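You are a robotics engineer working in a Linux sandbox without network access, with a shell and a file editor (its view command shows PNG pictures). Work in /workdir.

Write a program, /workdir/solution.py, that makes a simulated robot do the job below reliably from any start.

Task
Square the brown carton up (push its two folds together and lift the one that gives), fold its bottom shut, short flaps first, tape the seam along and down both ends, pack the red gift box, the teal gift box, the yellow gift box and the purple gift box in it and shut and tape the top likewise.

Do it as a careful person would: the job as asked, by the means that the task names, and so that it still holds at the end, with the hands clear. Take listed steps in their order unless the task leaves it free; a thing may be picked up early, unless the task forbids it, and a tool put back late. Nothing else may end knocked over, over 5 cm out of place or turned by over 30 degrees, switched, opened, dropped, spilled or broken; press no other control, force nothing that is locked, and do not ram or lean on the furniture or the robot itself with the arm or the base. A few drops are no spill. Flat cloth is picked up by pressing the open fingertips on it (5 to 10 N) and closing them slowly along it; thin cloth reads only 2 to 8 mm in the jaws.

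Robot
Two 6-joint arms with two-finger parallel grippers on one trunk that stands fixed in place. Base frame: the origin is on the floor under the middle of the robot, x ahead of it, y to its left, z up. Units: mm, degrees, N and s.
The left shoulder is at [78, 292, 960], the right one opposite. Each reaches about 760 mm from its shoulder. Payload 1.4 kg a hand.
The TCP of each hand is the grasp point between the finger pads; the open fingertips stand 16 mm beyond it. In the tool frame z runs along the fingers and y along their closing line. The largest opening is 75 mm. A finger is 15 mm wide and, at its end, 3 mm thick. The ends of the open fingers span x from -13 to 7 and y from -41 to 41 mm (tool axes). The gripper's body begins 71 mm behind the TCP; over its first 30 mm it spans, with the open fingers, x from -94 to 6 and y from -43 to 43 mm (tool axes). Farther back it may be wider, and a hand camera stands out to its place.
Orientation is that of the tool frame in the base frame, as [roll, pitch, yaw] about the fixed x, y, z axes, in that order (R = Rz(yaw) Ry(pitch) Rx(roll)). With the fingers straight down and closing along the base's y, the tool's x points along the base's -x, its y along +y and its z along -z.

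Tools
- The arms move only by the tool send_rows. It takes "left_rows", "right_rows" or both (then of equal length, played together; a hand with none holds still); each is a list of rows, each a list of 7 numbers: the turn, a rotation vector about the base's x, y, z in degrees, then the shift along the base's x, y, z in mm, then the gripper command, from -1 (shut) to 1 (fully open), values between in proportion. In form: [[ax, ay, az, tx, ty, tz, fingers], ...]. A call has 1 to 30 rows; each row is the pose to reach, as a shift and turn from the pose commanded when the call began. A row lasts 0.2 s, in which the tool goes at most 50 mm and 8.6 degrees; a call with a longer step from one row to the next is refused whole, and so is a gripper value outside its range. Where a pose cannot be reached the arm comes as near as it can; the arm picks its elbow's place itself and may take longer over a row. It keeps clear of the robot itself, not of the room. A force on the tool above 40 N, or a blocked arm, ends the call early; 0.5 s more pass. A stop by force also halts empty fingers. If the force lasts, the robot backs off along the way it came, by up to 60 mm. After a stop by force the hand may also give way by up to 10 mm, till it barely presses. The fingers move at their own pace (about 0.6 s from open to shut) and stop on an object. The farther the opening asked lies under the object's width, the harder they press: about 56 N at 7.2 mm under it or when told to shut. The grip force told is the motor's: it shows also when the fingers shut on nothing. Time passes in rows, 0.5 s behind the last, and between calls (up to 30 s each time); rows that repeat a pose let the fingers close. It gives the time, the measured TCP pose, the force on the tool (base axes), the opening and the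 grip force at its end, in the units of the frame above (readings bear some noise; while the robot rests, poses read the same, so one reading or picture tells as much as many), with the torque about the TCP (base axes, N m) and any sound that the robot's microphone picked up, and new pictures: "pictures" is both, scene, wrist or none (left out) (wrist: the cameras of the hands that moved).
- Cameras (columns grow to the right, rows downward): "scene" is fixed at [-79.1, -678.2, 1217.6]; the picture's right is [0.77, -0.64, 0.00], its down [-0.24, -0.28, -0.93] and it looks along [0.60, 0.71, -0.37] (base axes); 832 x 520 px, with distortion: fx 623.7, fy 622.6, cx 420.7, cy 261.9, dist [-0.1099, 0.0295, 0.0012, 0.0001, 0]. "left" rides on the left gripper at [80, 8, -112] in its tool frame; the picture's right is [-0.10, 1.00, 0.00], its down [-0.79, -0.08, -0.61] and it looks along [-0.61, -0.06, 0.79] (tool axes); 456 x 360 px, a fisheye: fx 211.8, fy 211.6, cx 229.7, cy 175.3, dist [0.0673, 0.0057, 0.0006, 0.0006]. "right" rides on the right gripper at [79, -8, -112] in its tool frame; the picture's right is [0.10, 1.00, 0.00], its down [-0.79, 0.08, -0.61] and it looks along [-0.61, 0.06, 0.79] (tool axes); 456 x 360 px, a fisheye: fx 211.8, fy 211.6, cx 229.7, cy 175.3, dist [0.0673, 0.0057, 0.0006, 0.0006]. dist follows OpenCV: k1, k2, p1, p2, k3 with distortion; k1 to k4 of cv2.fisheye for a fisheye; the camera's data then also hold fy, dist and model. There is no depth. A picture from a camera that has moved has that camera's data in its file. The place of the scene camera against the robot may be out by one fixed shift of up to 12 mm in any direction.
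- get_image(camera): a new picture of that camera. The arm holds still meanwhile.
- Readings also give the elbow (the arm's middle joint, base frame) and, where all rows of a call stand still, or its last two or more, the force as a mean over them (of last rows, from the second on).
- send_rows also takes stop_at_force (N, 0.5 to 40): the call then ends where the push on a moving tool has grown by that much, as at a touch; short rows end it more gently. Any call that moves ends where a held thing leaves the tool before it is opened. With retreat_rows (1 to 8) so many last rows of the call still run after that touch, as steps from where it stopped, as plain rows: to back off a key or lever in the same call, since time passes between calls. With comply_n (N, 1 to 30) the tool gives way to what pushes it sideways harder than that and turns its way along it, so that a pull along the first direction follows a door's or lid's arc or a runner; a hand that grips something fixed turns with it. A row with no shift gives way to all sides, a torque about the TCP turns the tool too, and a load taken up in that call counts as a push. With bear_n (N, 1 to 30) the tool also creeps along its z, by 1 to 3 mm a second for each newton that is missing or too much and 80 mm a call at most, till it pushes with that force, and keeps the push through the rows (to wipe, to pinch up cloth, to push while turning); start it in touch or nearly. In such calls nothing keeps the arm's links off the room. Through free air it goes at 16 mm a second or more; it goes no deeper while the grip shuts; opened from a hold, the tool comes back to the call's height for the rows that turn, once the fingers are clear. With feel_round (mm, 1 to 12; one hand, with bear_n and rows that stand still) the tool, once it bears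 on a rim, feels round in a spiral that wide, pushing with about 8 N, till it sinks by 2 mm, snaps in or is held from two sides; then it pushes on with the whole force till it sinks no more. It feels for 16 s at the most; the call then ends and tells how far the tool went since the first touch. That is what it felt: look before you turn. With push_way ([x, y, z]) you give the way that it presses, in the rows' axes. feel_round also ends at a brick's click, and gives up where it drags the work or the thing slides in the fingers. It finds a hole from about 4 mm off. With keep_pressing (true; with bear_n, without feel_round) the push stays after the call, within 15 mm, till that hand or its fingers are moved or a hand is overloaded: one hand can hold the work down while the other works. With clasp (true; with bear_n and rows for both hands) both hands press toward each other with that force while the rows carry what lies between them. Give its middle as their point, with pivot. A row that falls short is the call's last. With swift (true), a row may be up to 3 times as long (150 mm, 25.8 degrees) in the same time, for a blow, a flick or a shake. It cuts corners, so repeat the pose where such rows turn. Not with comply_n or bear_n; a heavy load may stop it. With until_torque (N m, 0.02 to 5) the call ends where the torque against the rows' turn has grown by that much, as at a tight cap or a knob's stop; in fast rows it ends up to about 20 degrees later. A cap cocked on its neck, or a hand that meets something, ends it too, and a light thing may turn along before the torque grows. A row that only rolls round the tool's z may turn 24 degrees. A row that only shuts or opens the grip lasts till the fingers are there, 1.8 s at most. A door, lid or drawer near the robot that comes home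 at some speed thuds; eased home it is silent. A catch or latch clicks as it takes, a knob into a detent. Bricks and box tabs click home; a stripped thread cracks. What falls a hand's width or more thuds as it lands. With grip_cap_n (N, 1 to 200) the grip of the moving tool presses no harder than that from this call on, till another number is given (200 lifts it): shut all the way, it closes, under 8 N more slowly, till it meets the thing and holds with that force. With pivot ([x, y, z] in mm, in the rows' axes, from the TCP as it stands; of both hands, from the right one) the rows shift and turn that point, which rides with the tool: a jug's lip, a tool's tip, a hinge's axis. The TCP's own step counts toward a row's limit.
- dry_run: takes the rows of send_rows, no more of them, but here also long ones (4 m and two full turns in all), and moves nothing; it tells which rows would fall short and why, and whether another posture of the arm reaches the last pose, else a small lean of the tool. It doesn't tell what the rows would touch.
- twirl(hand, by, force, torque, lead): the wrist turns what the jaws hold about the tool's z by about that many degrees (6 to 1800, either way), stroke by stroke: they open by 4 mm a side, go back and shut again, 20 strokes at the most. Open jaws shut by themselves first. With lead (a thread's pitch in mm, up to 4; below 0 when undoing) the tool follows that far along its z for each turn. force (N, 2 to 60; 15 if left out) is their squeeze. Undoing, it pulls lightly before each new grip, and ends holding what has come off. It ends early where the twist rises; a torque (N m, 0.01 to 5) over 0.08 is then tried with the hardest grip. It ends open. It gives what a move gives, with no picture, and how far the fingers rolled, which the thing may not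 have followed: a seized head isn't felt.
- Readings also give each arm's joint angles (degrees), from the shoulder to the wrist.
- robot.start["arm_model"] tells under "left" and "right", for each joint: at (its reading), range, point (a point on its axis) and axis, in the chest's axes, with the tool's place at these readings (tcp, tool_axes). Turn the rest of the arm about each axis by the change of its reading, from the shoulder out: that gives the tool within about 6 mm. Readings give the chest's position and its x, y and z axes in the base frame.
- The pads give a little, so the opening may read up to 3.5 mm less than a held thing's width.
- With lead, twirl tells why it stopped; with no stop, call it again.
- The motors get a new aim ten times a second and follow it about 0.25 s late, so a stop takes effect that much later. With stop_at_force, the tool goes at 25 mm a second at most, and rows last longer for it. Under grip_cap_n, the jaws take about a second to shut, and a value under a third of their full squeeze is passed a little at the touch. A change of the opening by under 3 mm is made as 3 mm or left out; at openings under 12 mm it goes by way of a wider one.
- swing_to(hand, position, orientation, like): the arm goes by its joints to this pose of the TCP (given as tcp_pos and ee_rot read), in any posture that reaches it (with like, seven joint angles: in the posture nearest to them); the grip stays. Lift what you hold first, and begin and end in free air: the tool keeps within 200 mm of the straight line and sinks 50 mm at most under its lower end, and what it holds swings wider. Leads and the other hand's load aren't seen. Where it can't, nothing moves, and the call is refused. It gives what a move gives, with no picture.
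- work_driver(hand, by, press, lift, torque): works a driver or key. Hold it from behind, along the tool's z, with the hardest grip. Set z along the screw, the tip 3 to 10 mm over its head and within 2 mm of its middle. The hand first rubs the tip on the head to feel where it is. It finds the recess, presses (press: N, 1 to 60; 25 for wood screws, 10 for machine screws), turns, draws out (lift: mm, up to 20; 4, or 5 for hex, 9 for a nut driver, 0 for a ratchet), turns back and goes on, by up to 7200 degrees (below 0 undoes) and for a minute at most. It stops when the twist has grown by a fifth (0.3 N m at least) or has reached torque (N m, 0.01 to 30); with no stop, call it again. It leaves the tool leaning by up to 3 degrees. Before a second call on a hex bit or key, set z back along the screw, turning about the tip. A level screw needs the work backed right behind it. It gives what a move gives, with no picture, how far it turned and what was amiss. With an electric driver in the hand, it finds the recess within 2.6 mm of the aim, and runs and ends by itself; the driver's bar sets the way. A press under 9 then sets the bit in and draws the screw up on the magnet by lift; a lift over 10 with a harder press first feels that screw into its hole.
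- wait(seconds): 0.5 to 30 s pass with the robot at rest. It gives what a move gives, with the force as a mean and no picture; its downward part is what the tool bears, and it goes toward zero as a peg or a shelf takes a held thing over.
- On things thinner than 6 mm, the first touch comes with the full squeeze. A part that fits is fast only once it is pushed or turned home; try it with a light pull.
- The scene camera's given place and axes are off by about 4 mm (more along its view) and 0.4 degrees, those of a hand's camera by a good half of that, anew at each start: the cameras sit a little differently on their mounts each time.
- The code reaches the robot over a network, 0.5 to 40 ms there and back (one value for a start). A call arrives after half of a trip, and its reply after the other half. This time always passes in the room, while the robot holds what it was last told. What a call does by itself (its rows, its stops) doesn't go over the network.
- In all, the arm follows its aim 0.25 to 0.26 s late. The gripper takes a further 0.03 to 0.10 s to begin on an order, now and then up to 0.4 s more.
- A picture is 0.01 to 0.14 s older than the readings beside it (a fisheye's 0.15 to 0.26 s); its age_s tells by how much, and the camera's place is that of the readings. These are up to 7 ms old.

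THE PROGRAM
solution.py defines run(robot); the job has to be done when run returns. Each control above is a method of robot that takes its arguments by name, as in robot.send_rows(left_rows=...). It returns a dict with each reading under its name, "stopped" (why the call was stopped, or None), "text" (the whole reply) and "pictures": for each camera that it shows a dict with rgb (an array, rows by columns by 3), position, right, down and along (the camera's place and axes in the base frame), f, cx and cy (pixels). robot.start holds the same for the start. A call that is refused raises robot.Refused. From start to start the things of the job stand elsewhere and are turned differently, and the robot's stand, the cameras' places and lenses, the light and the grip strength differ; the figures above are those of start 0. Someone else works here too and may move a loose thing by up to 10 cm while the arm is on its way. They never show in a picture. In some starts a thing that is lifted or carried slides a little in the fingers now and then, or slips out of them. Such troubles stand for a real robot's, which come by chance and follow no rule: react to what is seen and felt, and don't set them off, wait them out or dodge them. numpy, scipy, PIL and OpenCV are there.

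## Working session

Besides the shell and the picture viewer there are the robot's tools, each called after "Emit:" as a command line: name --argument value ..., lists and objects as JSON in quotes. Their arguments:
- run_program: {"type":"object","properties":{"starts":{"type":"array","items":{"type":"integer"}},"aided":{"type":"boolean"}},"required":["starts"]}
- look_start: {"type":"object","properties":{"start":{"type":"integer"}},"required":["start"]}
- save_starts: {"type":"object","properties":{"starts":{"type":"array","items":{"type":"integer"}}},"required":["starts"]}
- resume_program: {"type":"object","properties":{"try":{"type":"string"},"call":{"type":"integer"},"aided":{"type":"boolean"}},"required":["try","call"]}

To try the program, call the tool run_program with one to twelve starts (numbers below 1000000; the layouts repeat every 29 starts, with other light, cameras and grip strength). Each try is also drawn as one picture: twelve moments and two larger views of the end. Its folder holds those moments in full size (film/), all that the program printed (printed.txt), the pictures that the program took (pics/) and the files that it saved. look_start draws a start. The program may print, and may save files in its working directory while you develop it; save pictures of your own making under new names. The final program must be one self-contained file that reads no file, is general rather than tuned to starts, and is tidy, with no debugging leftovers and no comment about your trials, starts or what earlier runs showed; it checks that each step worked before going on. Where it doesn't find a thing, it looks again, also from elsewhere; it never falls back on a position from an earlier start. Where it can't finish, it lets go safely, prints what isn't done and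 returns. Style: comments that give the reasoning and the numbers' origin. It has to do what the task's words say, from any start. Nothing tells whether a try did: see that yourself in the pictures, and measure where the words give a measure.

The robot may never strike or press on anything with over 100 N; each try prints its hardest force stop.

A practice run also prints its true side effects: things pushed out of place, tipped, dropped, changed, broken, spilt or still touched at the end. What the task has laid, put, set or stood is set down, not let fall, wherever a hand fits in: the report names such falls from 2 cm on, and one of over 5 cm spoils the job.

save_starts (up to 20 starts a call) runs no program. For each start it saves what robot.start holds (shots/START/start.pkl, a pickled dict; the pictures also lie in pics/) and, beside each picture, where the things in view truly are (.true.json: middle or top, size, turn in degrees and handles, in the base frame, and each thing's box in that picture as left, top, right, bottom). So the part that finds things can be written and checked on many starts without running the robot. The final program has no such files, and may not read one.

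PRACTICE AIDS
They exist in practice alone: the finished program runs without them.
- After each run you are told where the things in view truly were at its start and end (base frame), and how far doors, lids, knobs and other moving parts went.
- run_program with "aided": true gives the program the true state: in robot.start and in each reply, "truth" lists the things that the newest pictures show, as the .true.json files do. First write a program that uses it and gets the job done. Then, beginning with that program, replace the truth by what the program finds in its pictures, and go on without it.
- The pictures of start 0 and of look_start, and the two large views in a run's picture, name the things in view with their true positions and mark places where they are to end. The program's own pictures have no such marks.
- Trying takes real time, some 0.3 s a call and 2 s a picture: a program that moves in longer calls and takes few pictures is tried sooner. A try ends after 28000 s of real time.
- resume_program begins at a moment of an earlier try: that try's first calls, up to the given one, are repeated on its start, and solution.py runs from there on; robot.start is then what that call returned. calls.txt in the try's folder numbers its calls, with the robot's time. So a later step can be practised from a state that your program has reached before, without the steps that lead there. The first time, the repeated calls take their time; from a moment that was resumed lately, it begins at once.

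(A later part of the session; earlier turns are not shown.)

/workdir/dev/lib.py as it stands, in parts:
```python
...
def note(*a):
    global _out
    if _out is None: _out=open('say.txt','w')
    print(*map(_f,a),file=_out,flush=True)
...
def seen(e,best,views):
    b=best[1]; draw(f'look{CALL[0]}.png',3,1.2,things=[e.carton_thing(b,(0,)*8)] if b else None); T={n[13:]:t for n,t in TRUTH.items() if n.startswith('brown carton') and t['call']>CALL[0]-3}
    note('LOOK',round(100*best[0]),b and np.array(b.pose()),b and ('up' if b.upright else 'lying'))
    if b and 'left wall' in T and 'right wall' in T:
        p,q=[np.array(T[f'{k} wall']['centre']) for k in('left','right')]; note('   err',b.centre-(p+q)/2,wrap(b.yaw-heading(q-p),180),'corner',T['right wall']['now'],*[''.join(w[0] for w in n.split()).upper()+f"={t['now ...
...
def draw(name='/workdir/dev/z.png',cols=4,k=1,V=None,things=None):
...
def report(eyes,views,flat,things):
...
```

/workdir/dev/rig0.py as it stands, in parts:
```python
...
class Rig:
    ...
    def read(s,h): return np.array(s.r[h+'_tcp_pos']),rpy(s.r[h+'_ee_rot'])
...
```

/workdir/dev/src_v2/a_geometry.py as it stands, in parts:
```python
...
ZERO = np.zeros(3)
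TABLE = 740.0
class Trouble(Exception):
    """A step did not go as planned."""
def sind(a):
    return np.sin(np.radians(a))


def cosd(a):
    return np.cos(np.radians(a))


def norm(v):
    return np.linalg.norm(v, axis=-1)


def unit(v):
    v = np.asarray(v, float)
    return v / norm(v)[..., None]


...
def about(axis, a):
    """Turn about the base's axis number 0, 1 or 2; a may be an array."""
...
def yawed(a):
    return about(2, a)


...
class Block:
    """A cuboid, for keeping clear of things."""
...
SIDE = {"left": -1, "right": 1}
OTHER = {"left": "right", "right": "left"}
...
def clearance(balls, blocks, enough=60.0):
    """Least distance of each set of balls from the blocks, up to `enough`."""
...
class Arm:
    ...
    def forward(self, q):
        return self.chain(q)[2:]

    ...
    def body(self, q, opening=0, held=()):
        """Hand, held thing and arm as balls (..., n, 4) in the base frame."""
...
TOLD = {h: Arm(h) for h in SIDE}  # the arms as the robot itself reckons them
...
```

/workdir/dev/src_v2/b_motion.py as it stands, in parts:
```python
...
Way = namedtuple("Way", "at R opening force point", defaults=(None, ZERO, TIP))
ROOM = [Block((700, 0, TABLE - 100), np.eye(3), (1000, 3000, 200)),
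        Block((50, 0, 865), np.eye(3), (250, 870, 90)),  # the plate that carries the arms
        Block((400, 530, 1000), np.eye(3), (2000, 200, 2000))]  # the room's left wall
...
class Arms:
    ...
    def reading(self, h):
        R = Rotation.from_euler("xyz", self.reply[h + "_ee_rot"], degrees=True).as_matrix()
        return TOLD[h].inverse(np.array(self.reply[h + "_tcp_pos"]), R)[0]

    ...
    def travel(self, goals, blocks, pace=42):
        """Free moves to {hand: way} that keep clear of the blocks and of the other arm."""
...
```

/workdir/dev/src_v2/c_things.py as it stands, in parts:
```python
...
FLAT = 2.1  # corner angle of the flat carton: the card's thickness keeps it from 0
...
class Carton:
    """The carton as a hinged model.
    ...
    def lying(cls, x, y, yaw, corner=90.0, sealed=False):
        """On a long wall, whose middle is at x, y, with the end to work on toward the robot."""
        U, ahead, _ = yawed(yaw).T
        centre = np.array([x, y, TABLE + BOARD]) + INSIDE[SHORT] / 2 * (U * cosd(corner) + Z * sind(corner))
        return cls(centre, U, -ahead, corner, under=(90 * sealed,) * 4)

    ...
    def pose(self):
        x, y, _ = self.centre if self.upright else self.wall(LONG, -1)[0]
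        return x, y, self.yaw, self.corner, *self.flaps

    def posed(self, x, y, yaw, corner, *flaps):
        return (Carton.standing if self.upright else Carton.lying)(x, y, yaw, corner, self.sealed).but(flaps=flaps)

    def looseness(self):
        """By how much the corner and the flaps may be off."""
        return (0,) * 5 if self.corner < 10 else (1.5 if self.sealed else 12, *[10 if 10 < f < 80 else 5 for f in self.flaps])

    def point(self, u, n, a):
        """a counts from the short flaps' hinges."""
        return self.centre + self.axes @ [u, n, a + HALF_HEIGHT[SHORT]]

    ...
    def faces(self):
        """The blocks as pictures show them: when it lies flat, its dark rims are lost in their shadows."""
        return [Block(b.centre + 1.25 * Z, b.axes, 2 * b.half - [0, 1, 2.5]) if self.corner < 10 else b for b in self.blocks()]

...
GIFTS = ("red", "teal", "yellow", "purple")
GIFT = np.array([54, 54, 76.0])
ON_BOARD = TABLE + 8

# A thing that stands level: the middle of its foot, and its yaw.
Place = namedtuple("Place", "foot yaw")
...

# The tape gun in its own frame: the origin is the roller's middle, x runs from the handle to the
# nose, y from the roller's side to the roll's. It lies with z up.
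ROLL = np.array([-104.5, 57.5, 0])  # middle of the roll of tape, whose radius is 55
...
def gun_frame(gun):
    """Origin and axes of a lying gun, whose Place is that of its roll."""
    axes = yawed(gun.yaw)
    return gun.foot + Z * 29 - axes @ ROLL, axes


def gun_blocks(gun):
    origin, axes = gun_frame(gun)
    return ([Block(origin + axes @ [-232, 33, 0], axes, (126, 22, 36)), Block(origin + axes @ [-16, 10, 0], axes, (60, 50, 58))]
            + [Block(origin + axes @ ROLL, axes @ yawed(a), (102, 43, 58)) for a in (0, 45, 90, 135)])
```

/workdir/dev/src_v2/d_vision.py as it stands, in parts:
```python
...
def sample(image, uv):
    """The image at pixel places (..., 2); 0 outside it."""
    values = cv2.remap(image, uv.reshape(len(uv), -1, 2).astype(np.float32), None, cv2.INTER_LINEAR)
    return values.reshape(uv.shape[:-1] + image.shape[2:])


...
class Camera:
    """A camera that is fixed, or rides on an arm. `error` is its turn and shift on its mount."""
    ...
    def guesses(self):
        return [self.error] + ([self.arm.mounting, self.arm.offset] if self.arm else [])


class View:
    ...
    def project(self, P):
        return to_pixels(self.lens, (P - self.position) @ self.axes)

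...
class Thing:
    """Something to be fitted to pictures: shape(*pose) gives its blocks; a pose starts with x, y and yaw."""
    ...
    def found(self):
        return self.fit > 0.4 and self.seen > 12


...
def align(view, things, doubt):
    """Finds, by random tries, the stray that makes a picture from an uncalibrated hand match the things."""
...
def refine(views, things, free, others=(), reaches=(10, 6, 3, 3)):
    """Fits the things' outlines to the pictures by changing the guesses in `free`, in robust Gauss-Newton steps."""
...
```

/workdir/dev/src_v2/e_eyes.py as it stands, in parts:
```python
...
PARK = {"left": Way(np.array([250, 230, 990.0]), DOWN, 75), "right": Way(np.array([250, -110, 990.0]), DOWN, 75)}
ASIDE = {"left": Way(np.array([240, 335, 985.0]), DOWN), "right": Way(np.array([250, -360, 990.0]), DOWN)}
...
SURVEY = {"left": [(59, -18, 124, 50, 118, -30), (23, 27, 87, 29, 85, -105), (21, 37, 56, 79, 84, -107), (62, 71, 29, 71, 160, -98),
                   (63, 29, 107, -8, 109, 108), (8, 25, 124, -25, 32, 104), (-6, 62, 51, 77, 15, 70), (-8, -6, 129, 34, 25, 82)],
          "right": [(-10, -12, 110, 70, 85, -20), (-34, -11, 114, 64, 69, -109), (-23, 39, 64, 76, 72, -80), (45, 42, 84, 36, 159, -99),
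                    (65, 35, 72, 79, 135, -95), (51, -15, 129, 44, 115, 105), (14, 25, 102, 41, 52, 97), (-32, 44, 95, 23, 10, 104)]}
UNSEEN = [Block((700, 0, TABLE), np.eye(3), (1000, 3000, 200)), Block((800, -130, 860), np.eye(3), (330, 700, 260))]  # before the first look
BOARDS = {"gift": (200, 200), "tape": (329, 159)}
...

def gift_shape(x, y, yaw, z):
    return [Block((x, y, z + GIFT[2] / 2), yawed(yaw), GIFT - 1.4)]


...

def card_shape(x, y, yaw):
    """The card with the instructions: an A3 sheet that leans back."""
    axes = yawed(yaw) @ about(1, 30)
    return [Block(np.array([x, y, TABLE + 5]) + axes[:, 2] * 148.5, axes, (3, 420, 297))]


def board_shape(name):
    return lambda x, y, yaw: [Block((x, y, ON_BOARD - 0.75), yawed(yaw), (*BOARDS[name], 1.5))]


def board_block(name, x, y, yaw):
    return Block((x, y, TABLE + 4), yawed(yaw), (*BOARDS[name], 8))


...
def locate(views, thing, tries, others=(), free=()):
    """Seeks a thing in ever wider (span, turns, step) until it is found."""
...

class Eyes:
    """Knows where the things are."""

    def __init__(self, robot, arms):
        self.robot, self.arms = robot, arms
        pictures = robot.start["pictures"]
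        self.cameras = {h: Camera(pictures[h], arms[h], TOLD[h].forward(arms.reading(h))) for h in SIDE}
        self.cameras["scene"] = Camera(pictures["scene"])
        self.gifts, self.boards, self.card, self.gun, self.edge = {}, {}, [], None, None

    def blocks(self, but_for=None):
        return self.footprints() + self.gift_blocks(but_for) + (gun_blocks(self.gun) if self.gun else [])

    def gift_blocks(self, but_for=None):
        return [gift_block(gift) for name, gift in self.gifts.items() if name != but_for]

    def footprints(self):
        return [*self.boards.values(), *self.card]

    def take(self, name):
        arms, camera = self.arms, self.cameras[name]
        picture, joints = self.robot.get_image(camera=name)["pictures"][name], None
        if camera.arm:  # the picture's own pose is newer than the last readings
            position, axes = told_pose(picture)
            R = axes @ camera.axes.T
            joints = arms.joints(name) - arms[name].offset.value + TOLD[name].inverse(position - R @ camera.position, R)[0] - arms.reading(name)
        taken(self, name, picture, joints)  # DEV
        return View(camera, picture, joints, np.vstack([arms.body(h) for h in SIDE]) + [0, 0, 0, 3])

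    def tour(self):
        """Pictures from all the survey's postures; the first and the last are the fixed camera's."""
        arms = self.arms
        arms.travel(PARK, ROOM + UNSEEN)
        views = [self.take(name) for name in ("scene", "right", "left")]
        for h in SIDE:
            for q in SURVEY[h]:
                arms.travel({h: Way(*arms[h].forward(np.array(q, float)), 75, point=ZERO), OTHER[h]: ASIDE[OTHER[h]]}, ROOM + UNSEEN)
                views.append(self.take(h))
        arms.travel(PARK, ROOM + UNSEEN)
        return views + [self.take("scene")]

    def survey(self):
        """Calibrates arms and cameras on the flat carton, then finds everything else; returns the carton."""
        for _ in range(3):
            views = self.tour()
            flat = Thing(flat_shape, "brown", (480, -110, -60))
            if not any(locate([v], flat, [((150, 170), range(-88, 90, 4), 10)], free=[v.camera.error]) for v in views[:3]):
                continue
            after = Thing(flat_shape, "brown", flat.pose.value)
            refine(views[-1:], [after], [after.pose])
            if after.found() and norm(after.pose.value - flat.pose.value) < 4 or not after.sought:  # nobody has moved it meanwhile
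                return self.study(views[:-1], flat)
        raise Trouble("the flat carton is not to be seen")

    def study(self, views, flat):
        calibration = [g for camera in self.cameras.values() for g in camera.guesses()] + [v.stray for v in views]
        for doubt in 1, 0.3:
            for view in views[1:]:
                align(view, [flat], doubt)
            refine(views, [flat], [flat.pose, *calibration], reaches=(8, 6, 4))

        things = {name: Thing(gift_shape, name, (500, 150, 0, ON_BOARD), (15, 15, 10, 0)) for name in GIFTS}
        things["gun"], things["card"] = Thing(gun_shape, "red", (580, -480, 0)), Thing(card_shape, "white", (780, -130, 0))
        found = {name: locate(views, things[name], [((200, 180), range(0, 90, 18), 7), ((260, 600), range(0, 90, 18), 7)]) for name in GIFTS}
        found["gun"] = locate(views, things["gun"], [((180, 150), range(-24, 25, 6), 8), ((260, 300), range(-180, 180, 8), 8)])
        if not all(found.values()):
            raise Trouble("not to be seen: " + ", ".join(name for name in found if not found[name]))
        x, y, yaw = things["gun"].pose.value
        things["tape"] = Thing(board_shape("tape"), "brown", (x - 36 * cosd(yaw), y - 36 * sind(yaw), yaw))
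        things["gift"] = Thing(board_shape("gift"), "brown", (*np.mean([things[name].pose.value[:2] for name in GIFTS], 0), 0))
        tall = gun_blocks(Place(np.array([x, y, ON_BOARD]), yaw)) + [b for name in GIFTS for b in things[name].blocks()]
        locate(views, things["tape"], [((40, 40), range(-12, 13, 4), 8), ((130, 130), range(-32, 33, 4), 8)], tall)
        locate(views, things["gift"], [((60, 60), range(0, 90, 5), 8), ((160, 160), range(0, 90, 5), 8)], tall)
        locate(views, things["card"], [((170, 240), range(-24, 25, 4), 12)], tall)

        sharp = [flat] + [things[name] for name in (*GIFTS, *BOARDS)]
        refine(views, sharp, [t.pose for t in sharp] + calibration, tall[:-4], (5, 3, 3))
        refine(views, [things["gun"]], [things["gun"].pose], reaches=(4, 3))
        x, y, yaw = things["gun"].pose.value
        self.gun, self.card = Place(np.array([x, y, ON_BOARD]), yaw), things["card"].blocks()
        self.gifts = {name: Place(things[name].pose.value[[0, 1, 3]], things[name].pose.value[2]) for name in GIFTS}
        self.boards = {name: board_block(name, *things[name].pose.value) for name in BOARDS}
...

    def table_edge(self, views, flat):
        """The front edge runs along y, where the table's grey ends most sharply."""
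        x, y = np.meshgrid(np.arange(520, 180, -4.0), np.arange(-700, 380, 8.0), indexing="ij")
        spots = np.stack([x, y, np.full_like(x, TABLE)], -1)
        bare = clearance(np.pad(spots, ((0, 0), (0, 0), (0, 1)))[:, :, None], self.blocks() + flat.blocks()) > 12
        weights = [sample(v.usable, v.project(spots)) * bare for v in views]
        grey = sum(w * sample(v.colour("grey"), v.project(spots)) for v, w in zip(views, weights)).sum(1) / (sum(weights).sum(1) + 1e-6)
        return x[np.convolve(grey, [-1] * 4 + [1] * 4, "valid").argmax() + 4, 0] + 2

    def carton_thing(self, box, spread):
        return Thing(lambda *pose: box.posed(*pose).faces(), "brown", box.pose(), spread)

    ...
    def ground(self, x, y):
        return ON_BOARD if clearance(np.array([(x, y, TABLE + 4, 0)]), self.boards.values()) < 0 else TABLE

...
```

View /workdir/dev/z.png

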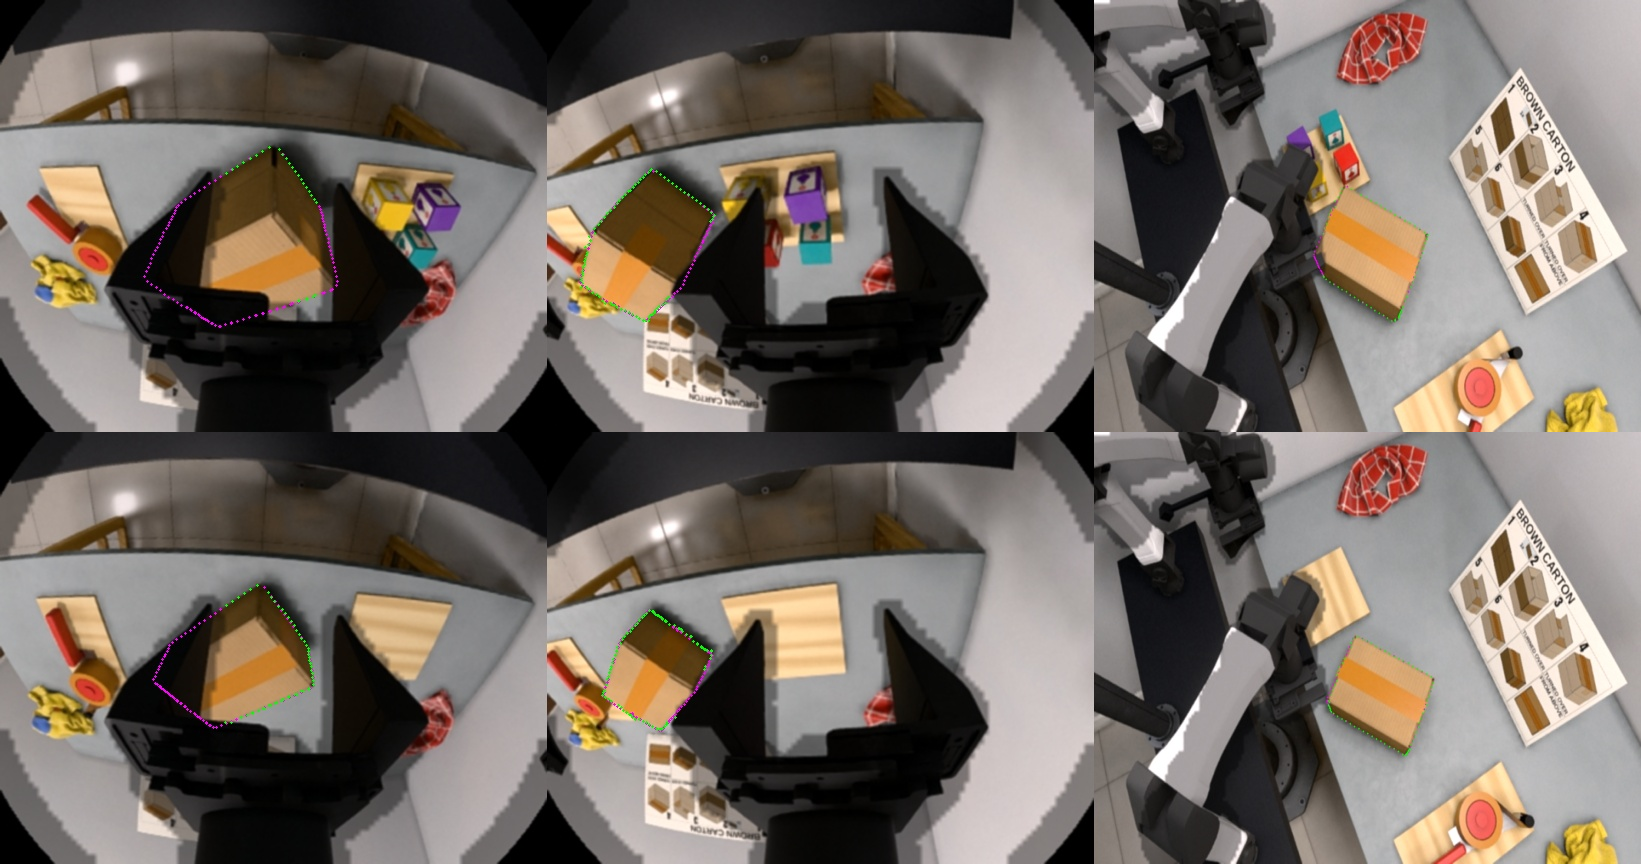

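```bash
cd /workdir; python3 - <<'E'
f='src/c_things.py'; s=open(f).read()
a=s.index('# A thing that stands level'); b=s.index('# The tape gun in its own frame')
s=s[:a]+'''# Where a gift or the gun is: the middle of its foot, its yaw, and 90 for a gift that lies on its side.
Place = namedtuple("Place", "foot yaw tipped", defaults=(0,))


def gift_pose(gift, up=0):
    """The middle of its bottom, and its axes."""
    axes = yawed(gift.yaw) @ about(1, gift.tipped)
    return gift.foot + Z * (GIFT[0 if gift.tipped else 2] / 2 + up) - axes[:, 2] * GIFT[2] / 2, axes


def gift_blocks(gift, size=GIFT):
    bottom, axes = gift_pose(gift)
    return [Block(bottom + axes[:, 2] * GIFT[2] / 2, axes, size)]


'''+s[b:]
open(f,'w').write(s)

f='src/e_eyes.py'; s=open(f).read()
a=s.index('def gift_shape'); b=s.index('def card_shape')
s=s[:a]+'''def gift_shape(x, y, yaw, z, tipped):
    return gift_blocks(Place(np.array([x, y, z]), yaw, tipped), GIFT - 1.4)


def gun_shape(x, y, yaw, z, _):
    """The gun's red parts: the hub's disc, as six crossed strips, and the handle."""
    origin, axes = gun_frame(Place(np.array([x, y, z]), yaw))
    hub = [Block(origin + axes @ (ROLL + [0, 1.5, 24.5]), axes @ yawed(a), (75.5, 20.2, 1)) for a in range(0, 180, 30)]
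    return hub + [Block(origin + axes @ [-229, 32, -2], axes, (126, 19, 30))]


def loose_thing(name, place):
    """A gift or the gun, to be fitted."""
    shape, colour = (gun_shape, "red") if name == "gun" else (gift_shape, name)
    return Thing(shape, colour, (*place.foot[:2], place.yaw, place.foot[2], place.tipped), (15, 15, 10, 0, 0))


def place_of(thing):
    x, y, yaw, z, tipped = thing.pose.value
    return Place(np.array([x, y, z]), yaw, tipped)


'''+s[b:]
a=s.index('class Eyes:'); b=s.index('    def take(self, name):')
s=s[:a]+'''class Eyes:
    """Knows where the things are."""

    def __init__(self, robot, arms):
        self.robot, self.arms = robot, arms
        pictures = robot.start["pictures"]
        self.cameras = {h: Camera(pictures[h], arms[h], TOLD[h].forward(arms.reading(h))) for h in SIDE}
        self.cameras["scene"] = Camera(pictures["scene"])
        self.places = {}  # of the gun and the gifts, while they are on the table
        self.missing = set()  # those of them that have been dropped, or were not where they should be
        self.boards, self.card, self.edge = {}, [], None

    def blocks(self, but_for=None):
        loose = [(gun_blocks if name == "gun" else gift_blocks)(place) for name, place in self.places.items() if name != but_for]
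        return sum(loose, [*self.boards.values(), *self.card])

'''+s[b:]
a=s.index('    def tour(self):'); b=s.index('    def survey(self):')
s=s[:a]+'''    def tour(self, blocks):
        """Pictures from those of the survey's postures that the blocks leave free; the first and the last are the fixed camera's."""
        arms = self.arms
        arms.travel(PARK, blocks)
        views = [self.take(name) for name in ("scene", "right", "left")]
        for h in SIDE:
            for q in np.array(SURVEY[h], float):
                if clearance(arms.body(h, q, 75), blocks) > 10:
                    arms.travel({h: Way(*arms[h].forward(q), 75, point=ZERO), OTHER[h]: ASIDE[OTHER[h]]}, blocks)
                    views.append(self.take(h))
        arms.travel(PARK, blocks)
        return views + [self.take("scene")]

'''+s[b:]
a=s.index('    def survey(self):'); b=s.index('    def table_edge')
s=s[:a]+'''    def survey(self):
        """Calibrates arms and cameras on the flat carton, then finds everything else; returns the carton."""
        missing = ["flat carton"]
        for _ in range(3):
            views = self.tour(ROOM + UNSEEN)
            flat = Thing(flat_shape, "brown", (480, -110, -60))
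            if not any(locate([v], flat, [((150, 170), range(-88, 90, 4), 10)], free=[v.camera.error]) for v in views[:3]):
                continue
            after = Thing(flat_shape, "brown", flat.pose.value)
            refine(views[-1:], [after], [after.pose])
            if after.found() and norm(after.pose.value - flat.pose.value) < 4 or not after.sought:  # nobody has moved it meanwhile
                missing = self.study(views[:-1], flat)
                if not missing:
                    return Carton.lying(*flat.pose.value, FLAT)
        raise Trouble("not to be seen: " + ", ".join(missing))

    def study(self, views, flat):
        """Returns the names of the things that it doesn't find."""
        calibration = [g for camera in self.cameras.values() for g in camera.guesses()] + [v.stray for v in views]
        for doubt in 1, 0.3:
            for view in views[1:]:
                align(view, [flat], doubt)
            refine(views, [flat], [flat.pose, *calibration], reaches=(8, 6, 4))

        # Each search starts on the side of the table where the thing is laid out, and then widens.
        things = {name: loose_thing(name, Place(np.array([500, 150, ON_BOARD]), 0)) for name in GIFTS}
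        things["gun"] = loose_thing("gun", Place(np.array([580, -480, ON_BOARD]), 0))
        for name in GIFTS:
            locate(views, things[name], [((200, 180), range(0, 90, 18), 7), ((260, 600), range(0, 90, 18), 7)])
        locate(views, things["gun"], [((180, 150), range(-24, 25, 6), 8), ((260, 300), range(-180, 180, 8), 8)])
        if not all(t.found() for t in things.values()):
            return [name for name, t in things.items() if not t.found()]
        x, y, yaw = things["gun"].pose.value[:3]
        things["tape"] = Thing(board_shape("tape"), "brown", (x - 36 * cosd(yaw), y - 36 * sind(yaw), yaw))
        things["gift"] = Thing(board_shape("gift"), "brown", (*np.mean([things[name].pose.value[:2] for name in GIFTS], 0), 0))
        things["card"] = Thing(card_shape, "white", (780, -130, 0))
        gun = gun_blocks(place_of(things["gun"]))
        tall = gun + [b for name in GIFTS for b in things[name].blocks()]
        locate(views, things["tape"], [((40, 40), range(-12, 13, 4), 8), ((130, 130), range(-32, 33, 4), 8)], tall)
        locate(views, things["gift"], [((60, 60), range(0, 90, 5), 8), ((160, 160), range(0, 90, 5), 8)], tall)
        locate(views, things["card"], [((170, 240), range(-24, 25, 4), 12)], tall)

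        sharp = [flat] + [things[name] for name in (*GIFTS, *BOARDS)]
        refine(views, sharp, [t.pose for t in sharp] + calibration, gun, (5, 3, 3))
        refine(views, [things["gun"]], [things["gun"].pose], reaches=(4, 3))
        self.places = {name: place_of(things[name]) for name in (*GIFTS, "gun")}
        self.boards = {name: board_block(name, *things[name].pose.value) for name in BOARDS}
        self.card = things["card"].blocks()
        self.edge = self.table_edge(views, flat)
        report(self, views, flat, things)  # DEV
        return []

'''+s[b:]
a=s.index('    def carton_thing')
s=s[:a]+'''    def ground(self, place):
        """The place at the height of what is under it."""
        x, y, _ = place.foot
        return place._replace(foot=np.array([x, y, ON_BOARD if clearance(np.array([(x, y, TABLE + 4, 0)]), self.boards.values()) < 0 else TABLE]))

    def carton_thing(self, box, spread):
        return Thing(lambda *pose: box.posed(*pose).faces(), "brown", box.pose(), spread)

    def find_carton(self, views, guesses):
        """The guess that fits best, put where the pictures show it; the first guess is the likeliest."""
        best = (0, None)
        for attempt in ((28, 28), range(-9, 10, 3), 7), ((150, 150), range(-88, 90, 6), 10):
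            for k, guess in enumerate(guesses):
                thing = self.carton_thing(guess, (15, 15, 8, *guess.looseness()))
                locate(views, thing, [attempt], self.blocks(), [v.stray for v in views])
                best = max(best, (thing.fit * (thing.seen > 40) - 0.04 * (k > 0), guess.posed(*thing.pose.value)), key=lambda b: b[0])
            if best[0] > 0.7:
                break
        seen(self, best, views)  # DEV
        return best[1] if best[0] > 0.5 else None

    def find_loose(self, views, name, box):
        """Whether a gift or the gun is in its place or is found near it. What is hidden is taken to be there still."""
        place, others = self.places[name], box.blocks() + self.blocks(name)
        thing = loose_thing(name, place)
        refine(views, [thing], [thing.pose], others, (4, 3))
        note('check', name, thing.pose.value - thing.pose.mean, round(100 * thing.fit), thing.seen)  # DEV
        if name not in self.missing and (thing.found() or thing.sought < 25):
            return True
        things = [loose_thing(name, place._replace(tipped=tipped)) for tipped in ((0,) if name == "gun" else (0, 90))]
        for thing, turns in zip(things, (range(-90, 91, 6) if name == "gun" else range(-45, 45, 15), range(-90, 90, 15))):
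            if locate(views, thing, [((150, 150), turns, 6)], others):
                thing.pose.value[3] = thing.pose.mean[3] = self.ground(place_of(thing)).foot[2]
                refine(views, [thing], [thing.pose], others, (6, 3))
        best = max(things, key=lambda t: t.found() * (t.fit - 0.1 * (t is not things[0])))
        note('FOUND', name, best.pose.value, round(100 * best.fit), best.seen)  # DEV
        if best.found():
            self.places[name] = place_of(best)
            self.missing.discard(name)
        return best.found()

    def look(self, guesses):
        """Finds the carton and sees to the other things, from where the hands are or else from all round."""
        self.views = [self.take(name) for name in ("scene", "right", "left")]
        box = self.find_carton(self.views, guesses)
        if box and all([self.find_loose(self.views, name, box) for name in self.places]):
            return box
        views = self.tour(ROOM + UNSEEN + self.blocks() + [b for guess in ([box] if box else guesses) for b in guess.blocks()])
        box = box or self.find_carton(views, guesses)
        if not box:
            raise Trouble("the carton is not to be seen")
        for name in self.places:
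            if not self.find_loose(views, name, box) and name in self.missing:
                raise Trouble(f"not to be seen: {name}")
        return box

    def close_look(self, h, name, box):
        """The place of a gift or the gun as the hand over it sees it."""
        thing = loose_thing(name, self.places[name])
        refine([self.take(h)], [thing], [thing.pose], box.blocks() + self.blocks(name))
        note('close', name, thing.pose.value - thing.pose.mean, round(100 * thing.fit), thing.seen, thing.sought)  # DEV
        draw(f'close{CALL[0]}.png', 1, 1.5)  # DEV
        if thing.sought > 15:
            if thing.fit < 0.4 or norm(thing.pose.value - thing.pose.mean) > 18:
                self.missing.add(name)
                raise Trouble(f"not where it was: {name}")
            self.places[name] = place_of(thing)
        return self.places[name]

    def sight(self, hands, box):
        """A close look at the carton, which corrects these hands' places against it."""
        views = [self.take(h) for h in hands]
        for view in views:
            view.stray.spread[:] = np.repeat([0.25, 3.5], 3)
        thing = self.carton_thing(box, (0, 0, 0.5, *np.divide(box.looseness(), 4)))
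        refine(views, [thing], [thing.pose] + [v.stray for v in views], self.blocks(), (8, 5, 3))
        note('sight', *[v.stray.value[3:] for v in views], round(100 * thing.fit), thing.seen)  # DEV
        draw(f'sight{CALL[0]}.png', len(views), 1.5)  # DEV
        if thing.sought > 30 and thing.fit < 0.5:
            raise Trouble("the carton is not where it was")
        for h, view in zip(hands, views):
            self.arms.nudge[h] = view.stray.value[3:]

    def shows(self, box):
        """Whether the carton has this shape and place, give or take a little, as seen from where the hands are."""
        views = [self.take(name) for name in ("scene", "right", "left")]
        thing = self.carton_thing(box, (6, 6, 2, *box.looseness()))
        refine(views, [thing], [thing.pose] + [v.stray for v in views], self.blocks(), (12, 8, 5, 3))
        note('shows', thing.pose.value - thing.pose.mean, round(100 * thing.fit), thing.seen)  # DEV
        draw(f'shows{CALL[0]}.png', 3, 1.2)  # DEV
        return thing.fit > 0.6

    def sees_inside(self, h, name, box):
        """Whether this hand's camera sees the gift's colour through the carton's opening."""
        view = self.take(h)
        uv = view.project(np.array([box.point(u, n, -12) for u in range(-105, 106, 6) for n in range(-72, 73, 6)]))
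        area = 36 * (sample(view.colour(name), uv) * sample(view.usable, uv)).sum()
        note('inside', name, area)  # DEV
        return area > 200

    def bare_spots(self, box):
        """How many spots on the seam and the end walls the last look shows without tape, which is more orange than the card beside it."""
        bare = 0
        for u, a, normal in [(u, 6, Z) for u in range(-96, 97, 32)] + [(s * 113.5, -22, s * box.U) for s in (-1, 1)]:
            spots = np.array([[box.point(u, n, a) for n in across] for across in ((-10, 10), (-50, 50))])
            excess = []
            for view in self.views:
                uv = view.project(spots)
                if unit(view.position - spots[0, 0]) @ normal > 0.25 and sample(view.usable, uv).min() > 0.9:
                    seam, beside = sample(view.chroma, uv).mean(1)
                    excess.append(seam / beside)
            note('tape', u, a, excess)  # DEV
            bare += max(excess, default=2) < 1.15
        return bare
'''
open(f,'w').write(s)
E
```

```text
(no output)
```

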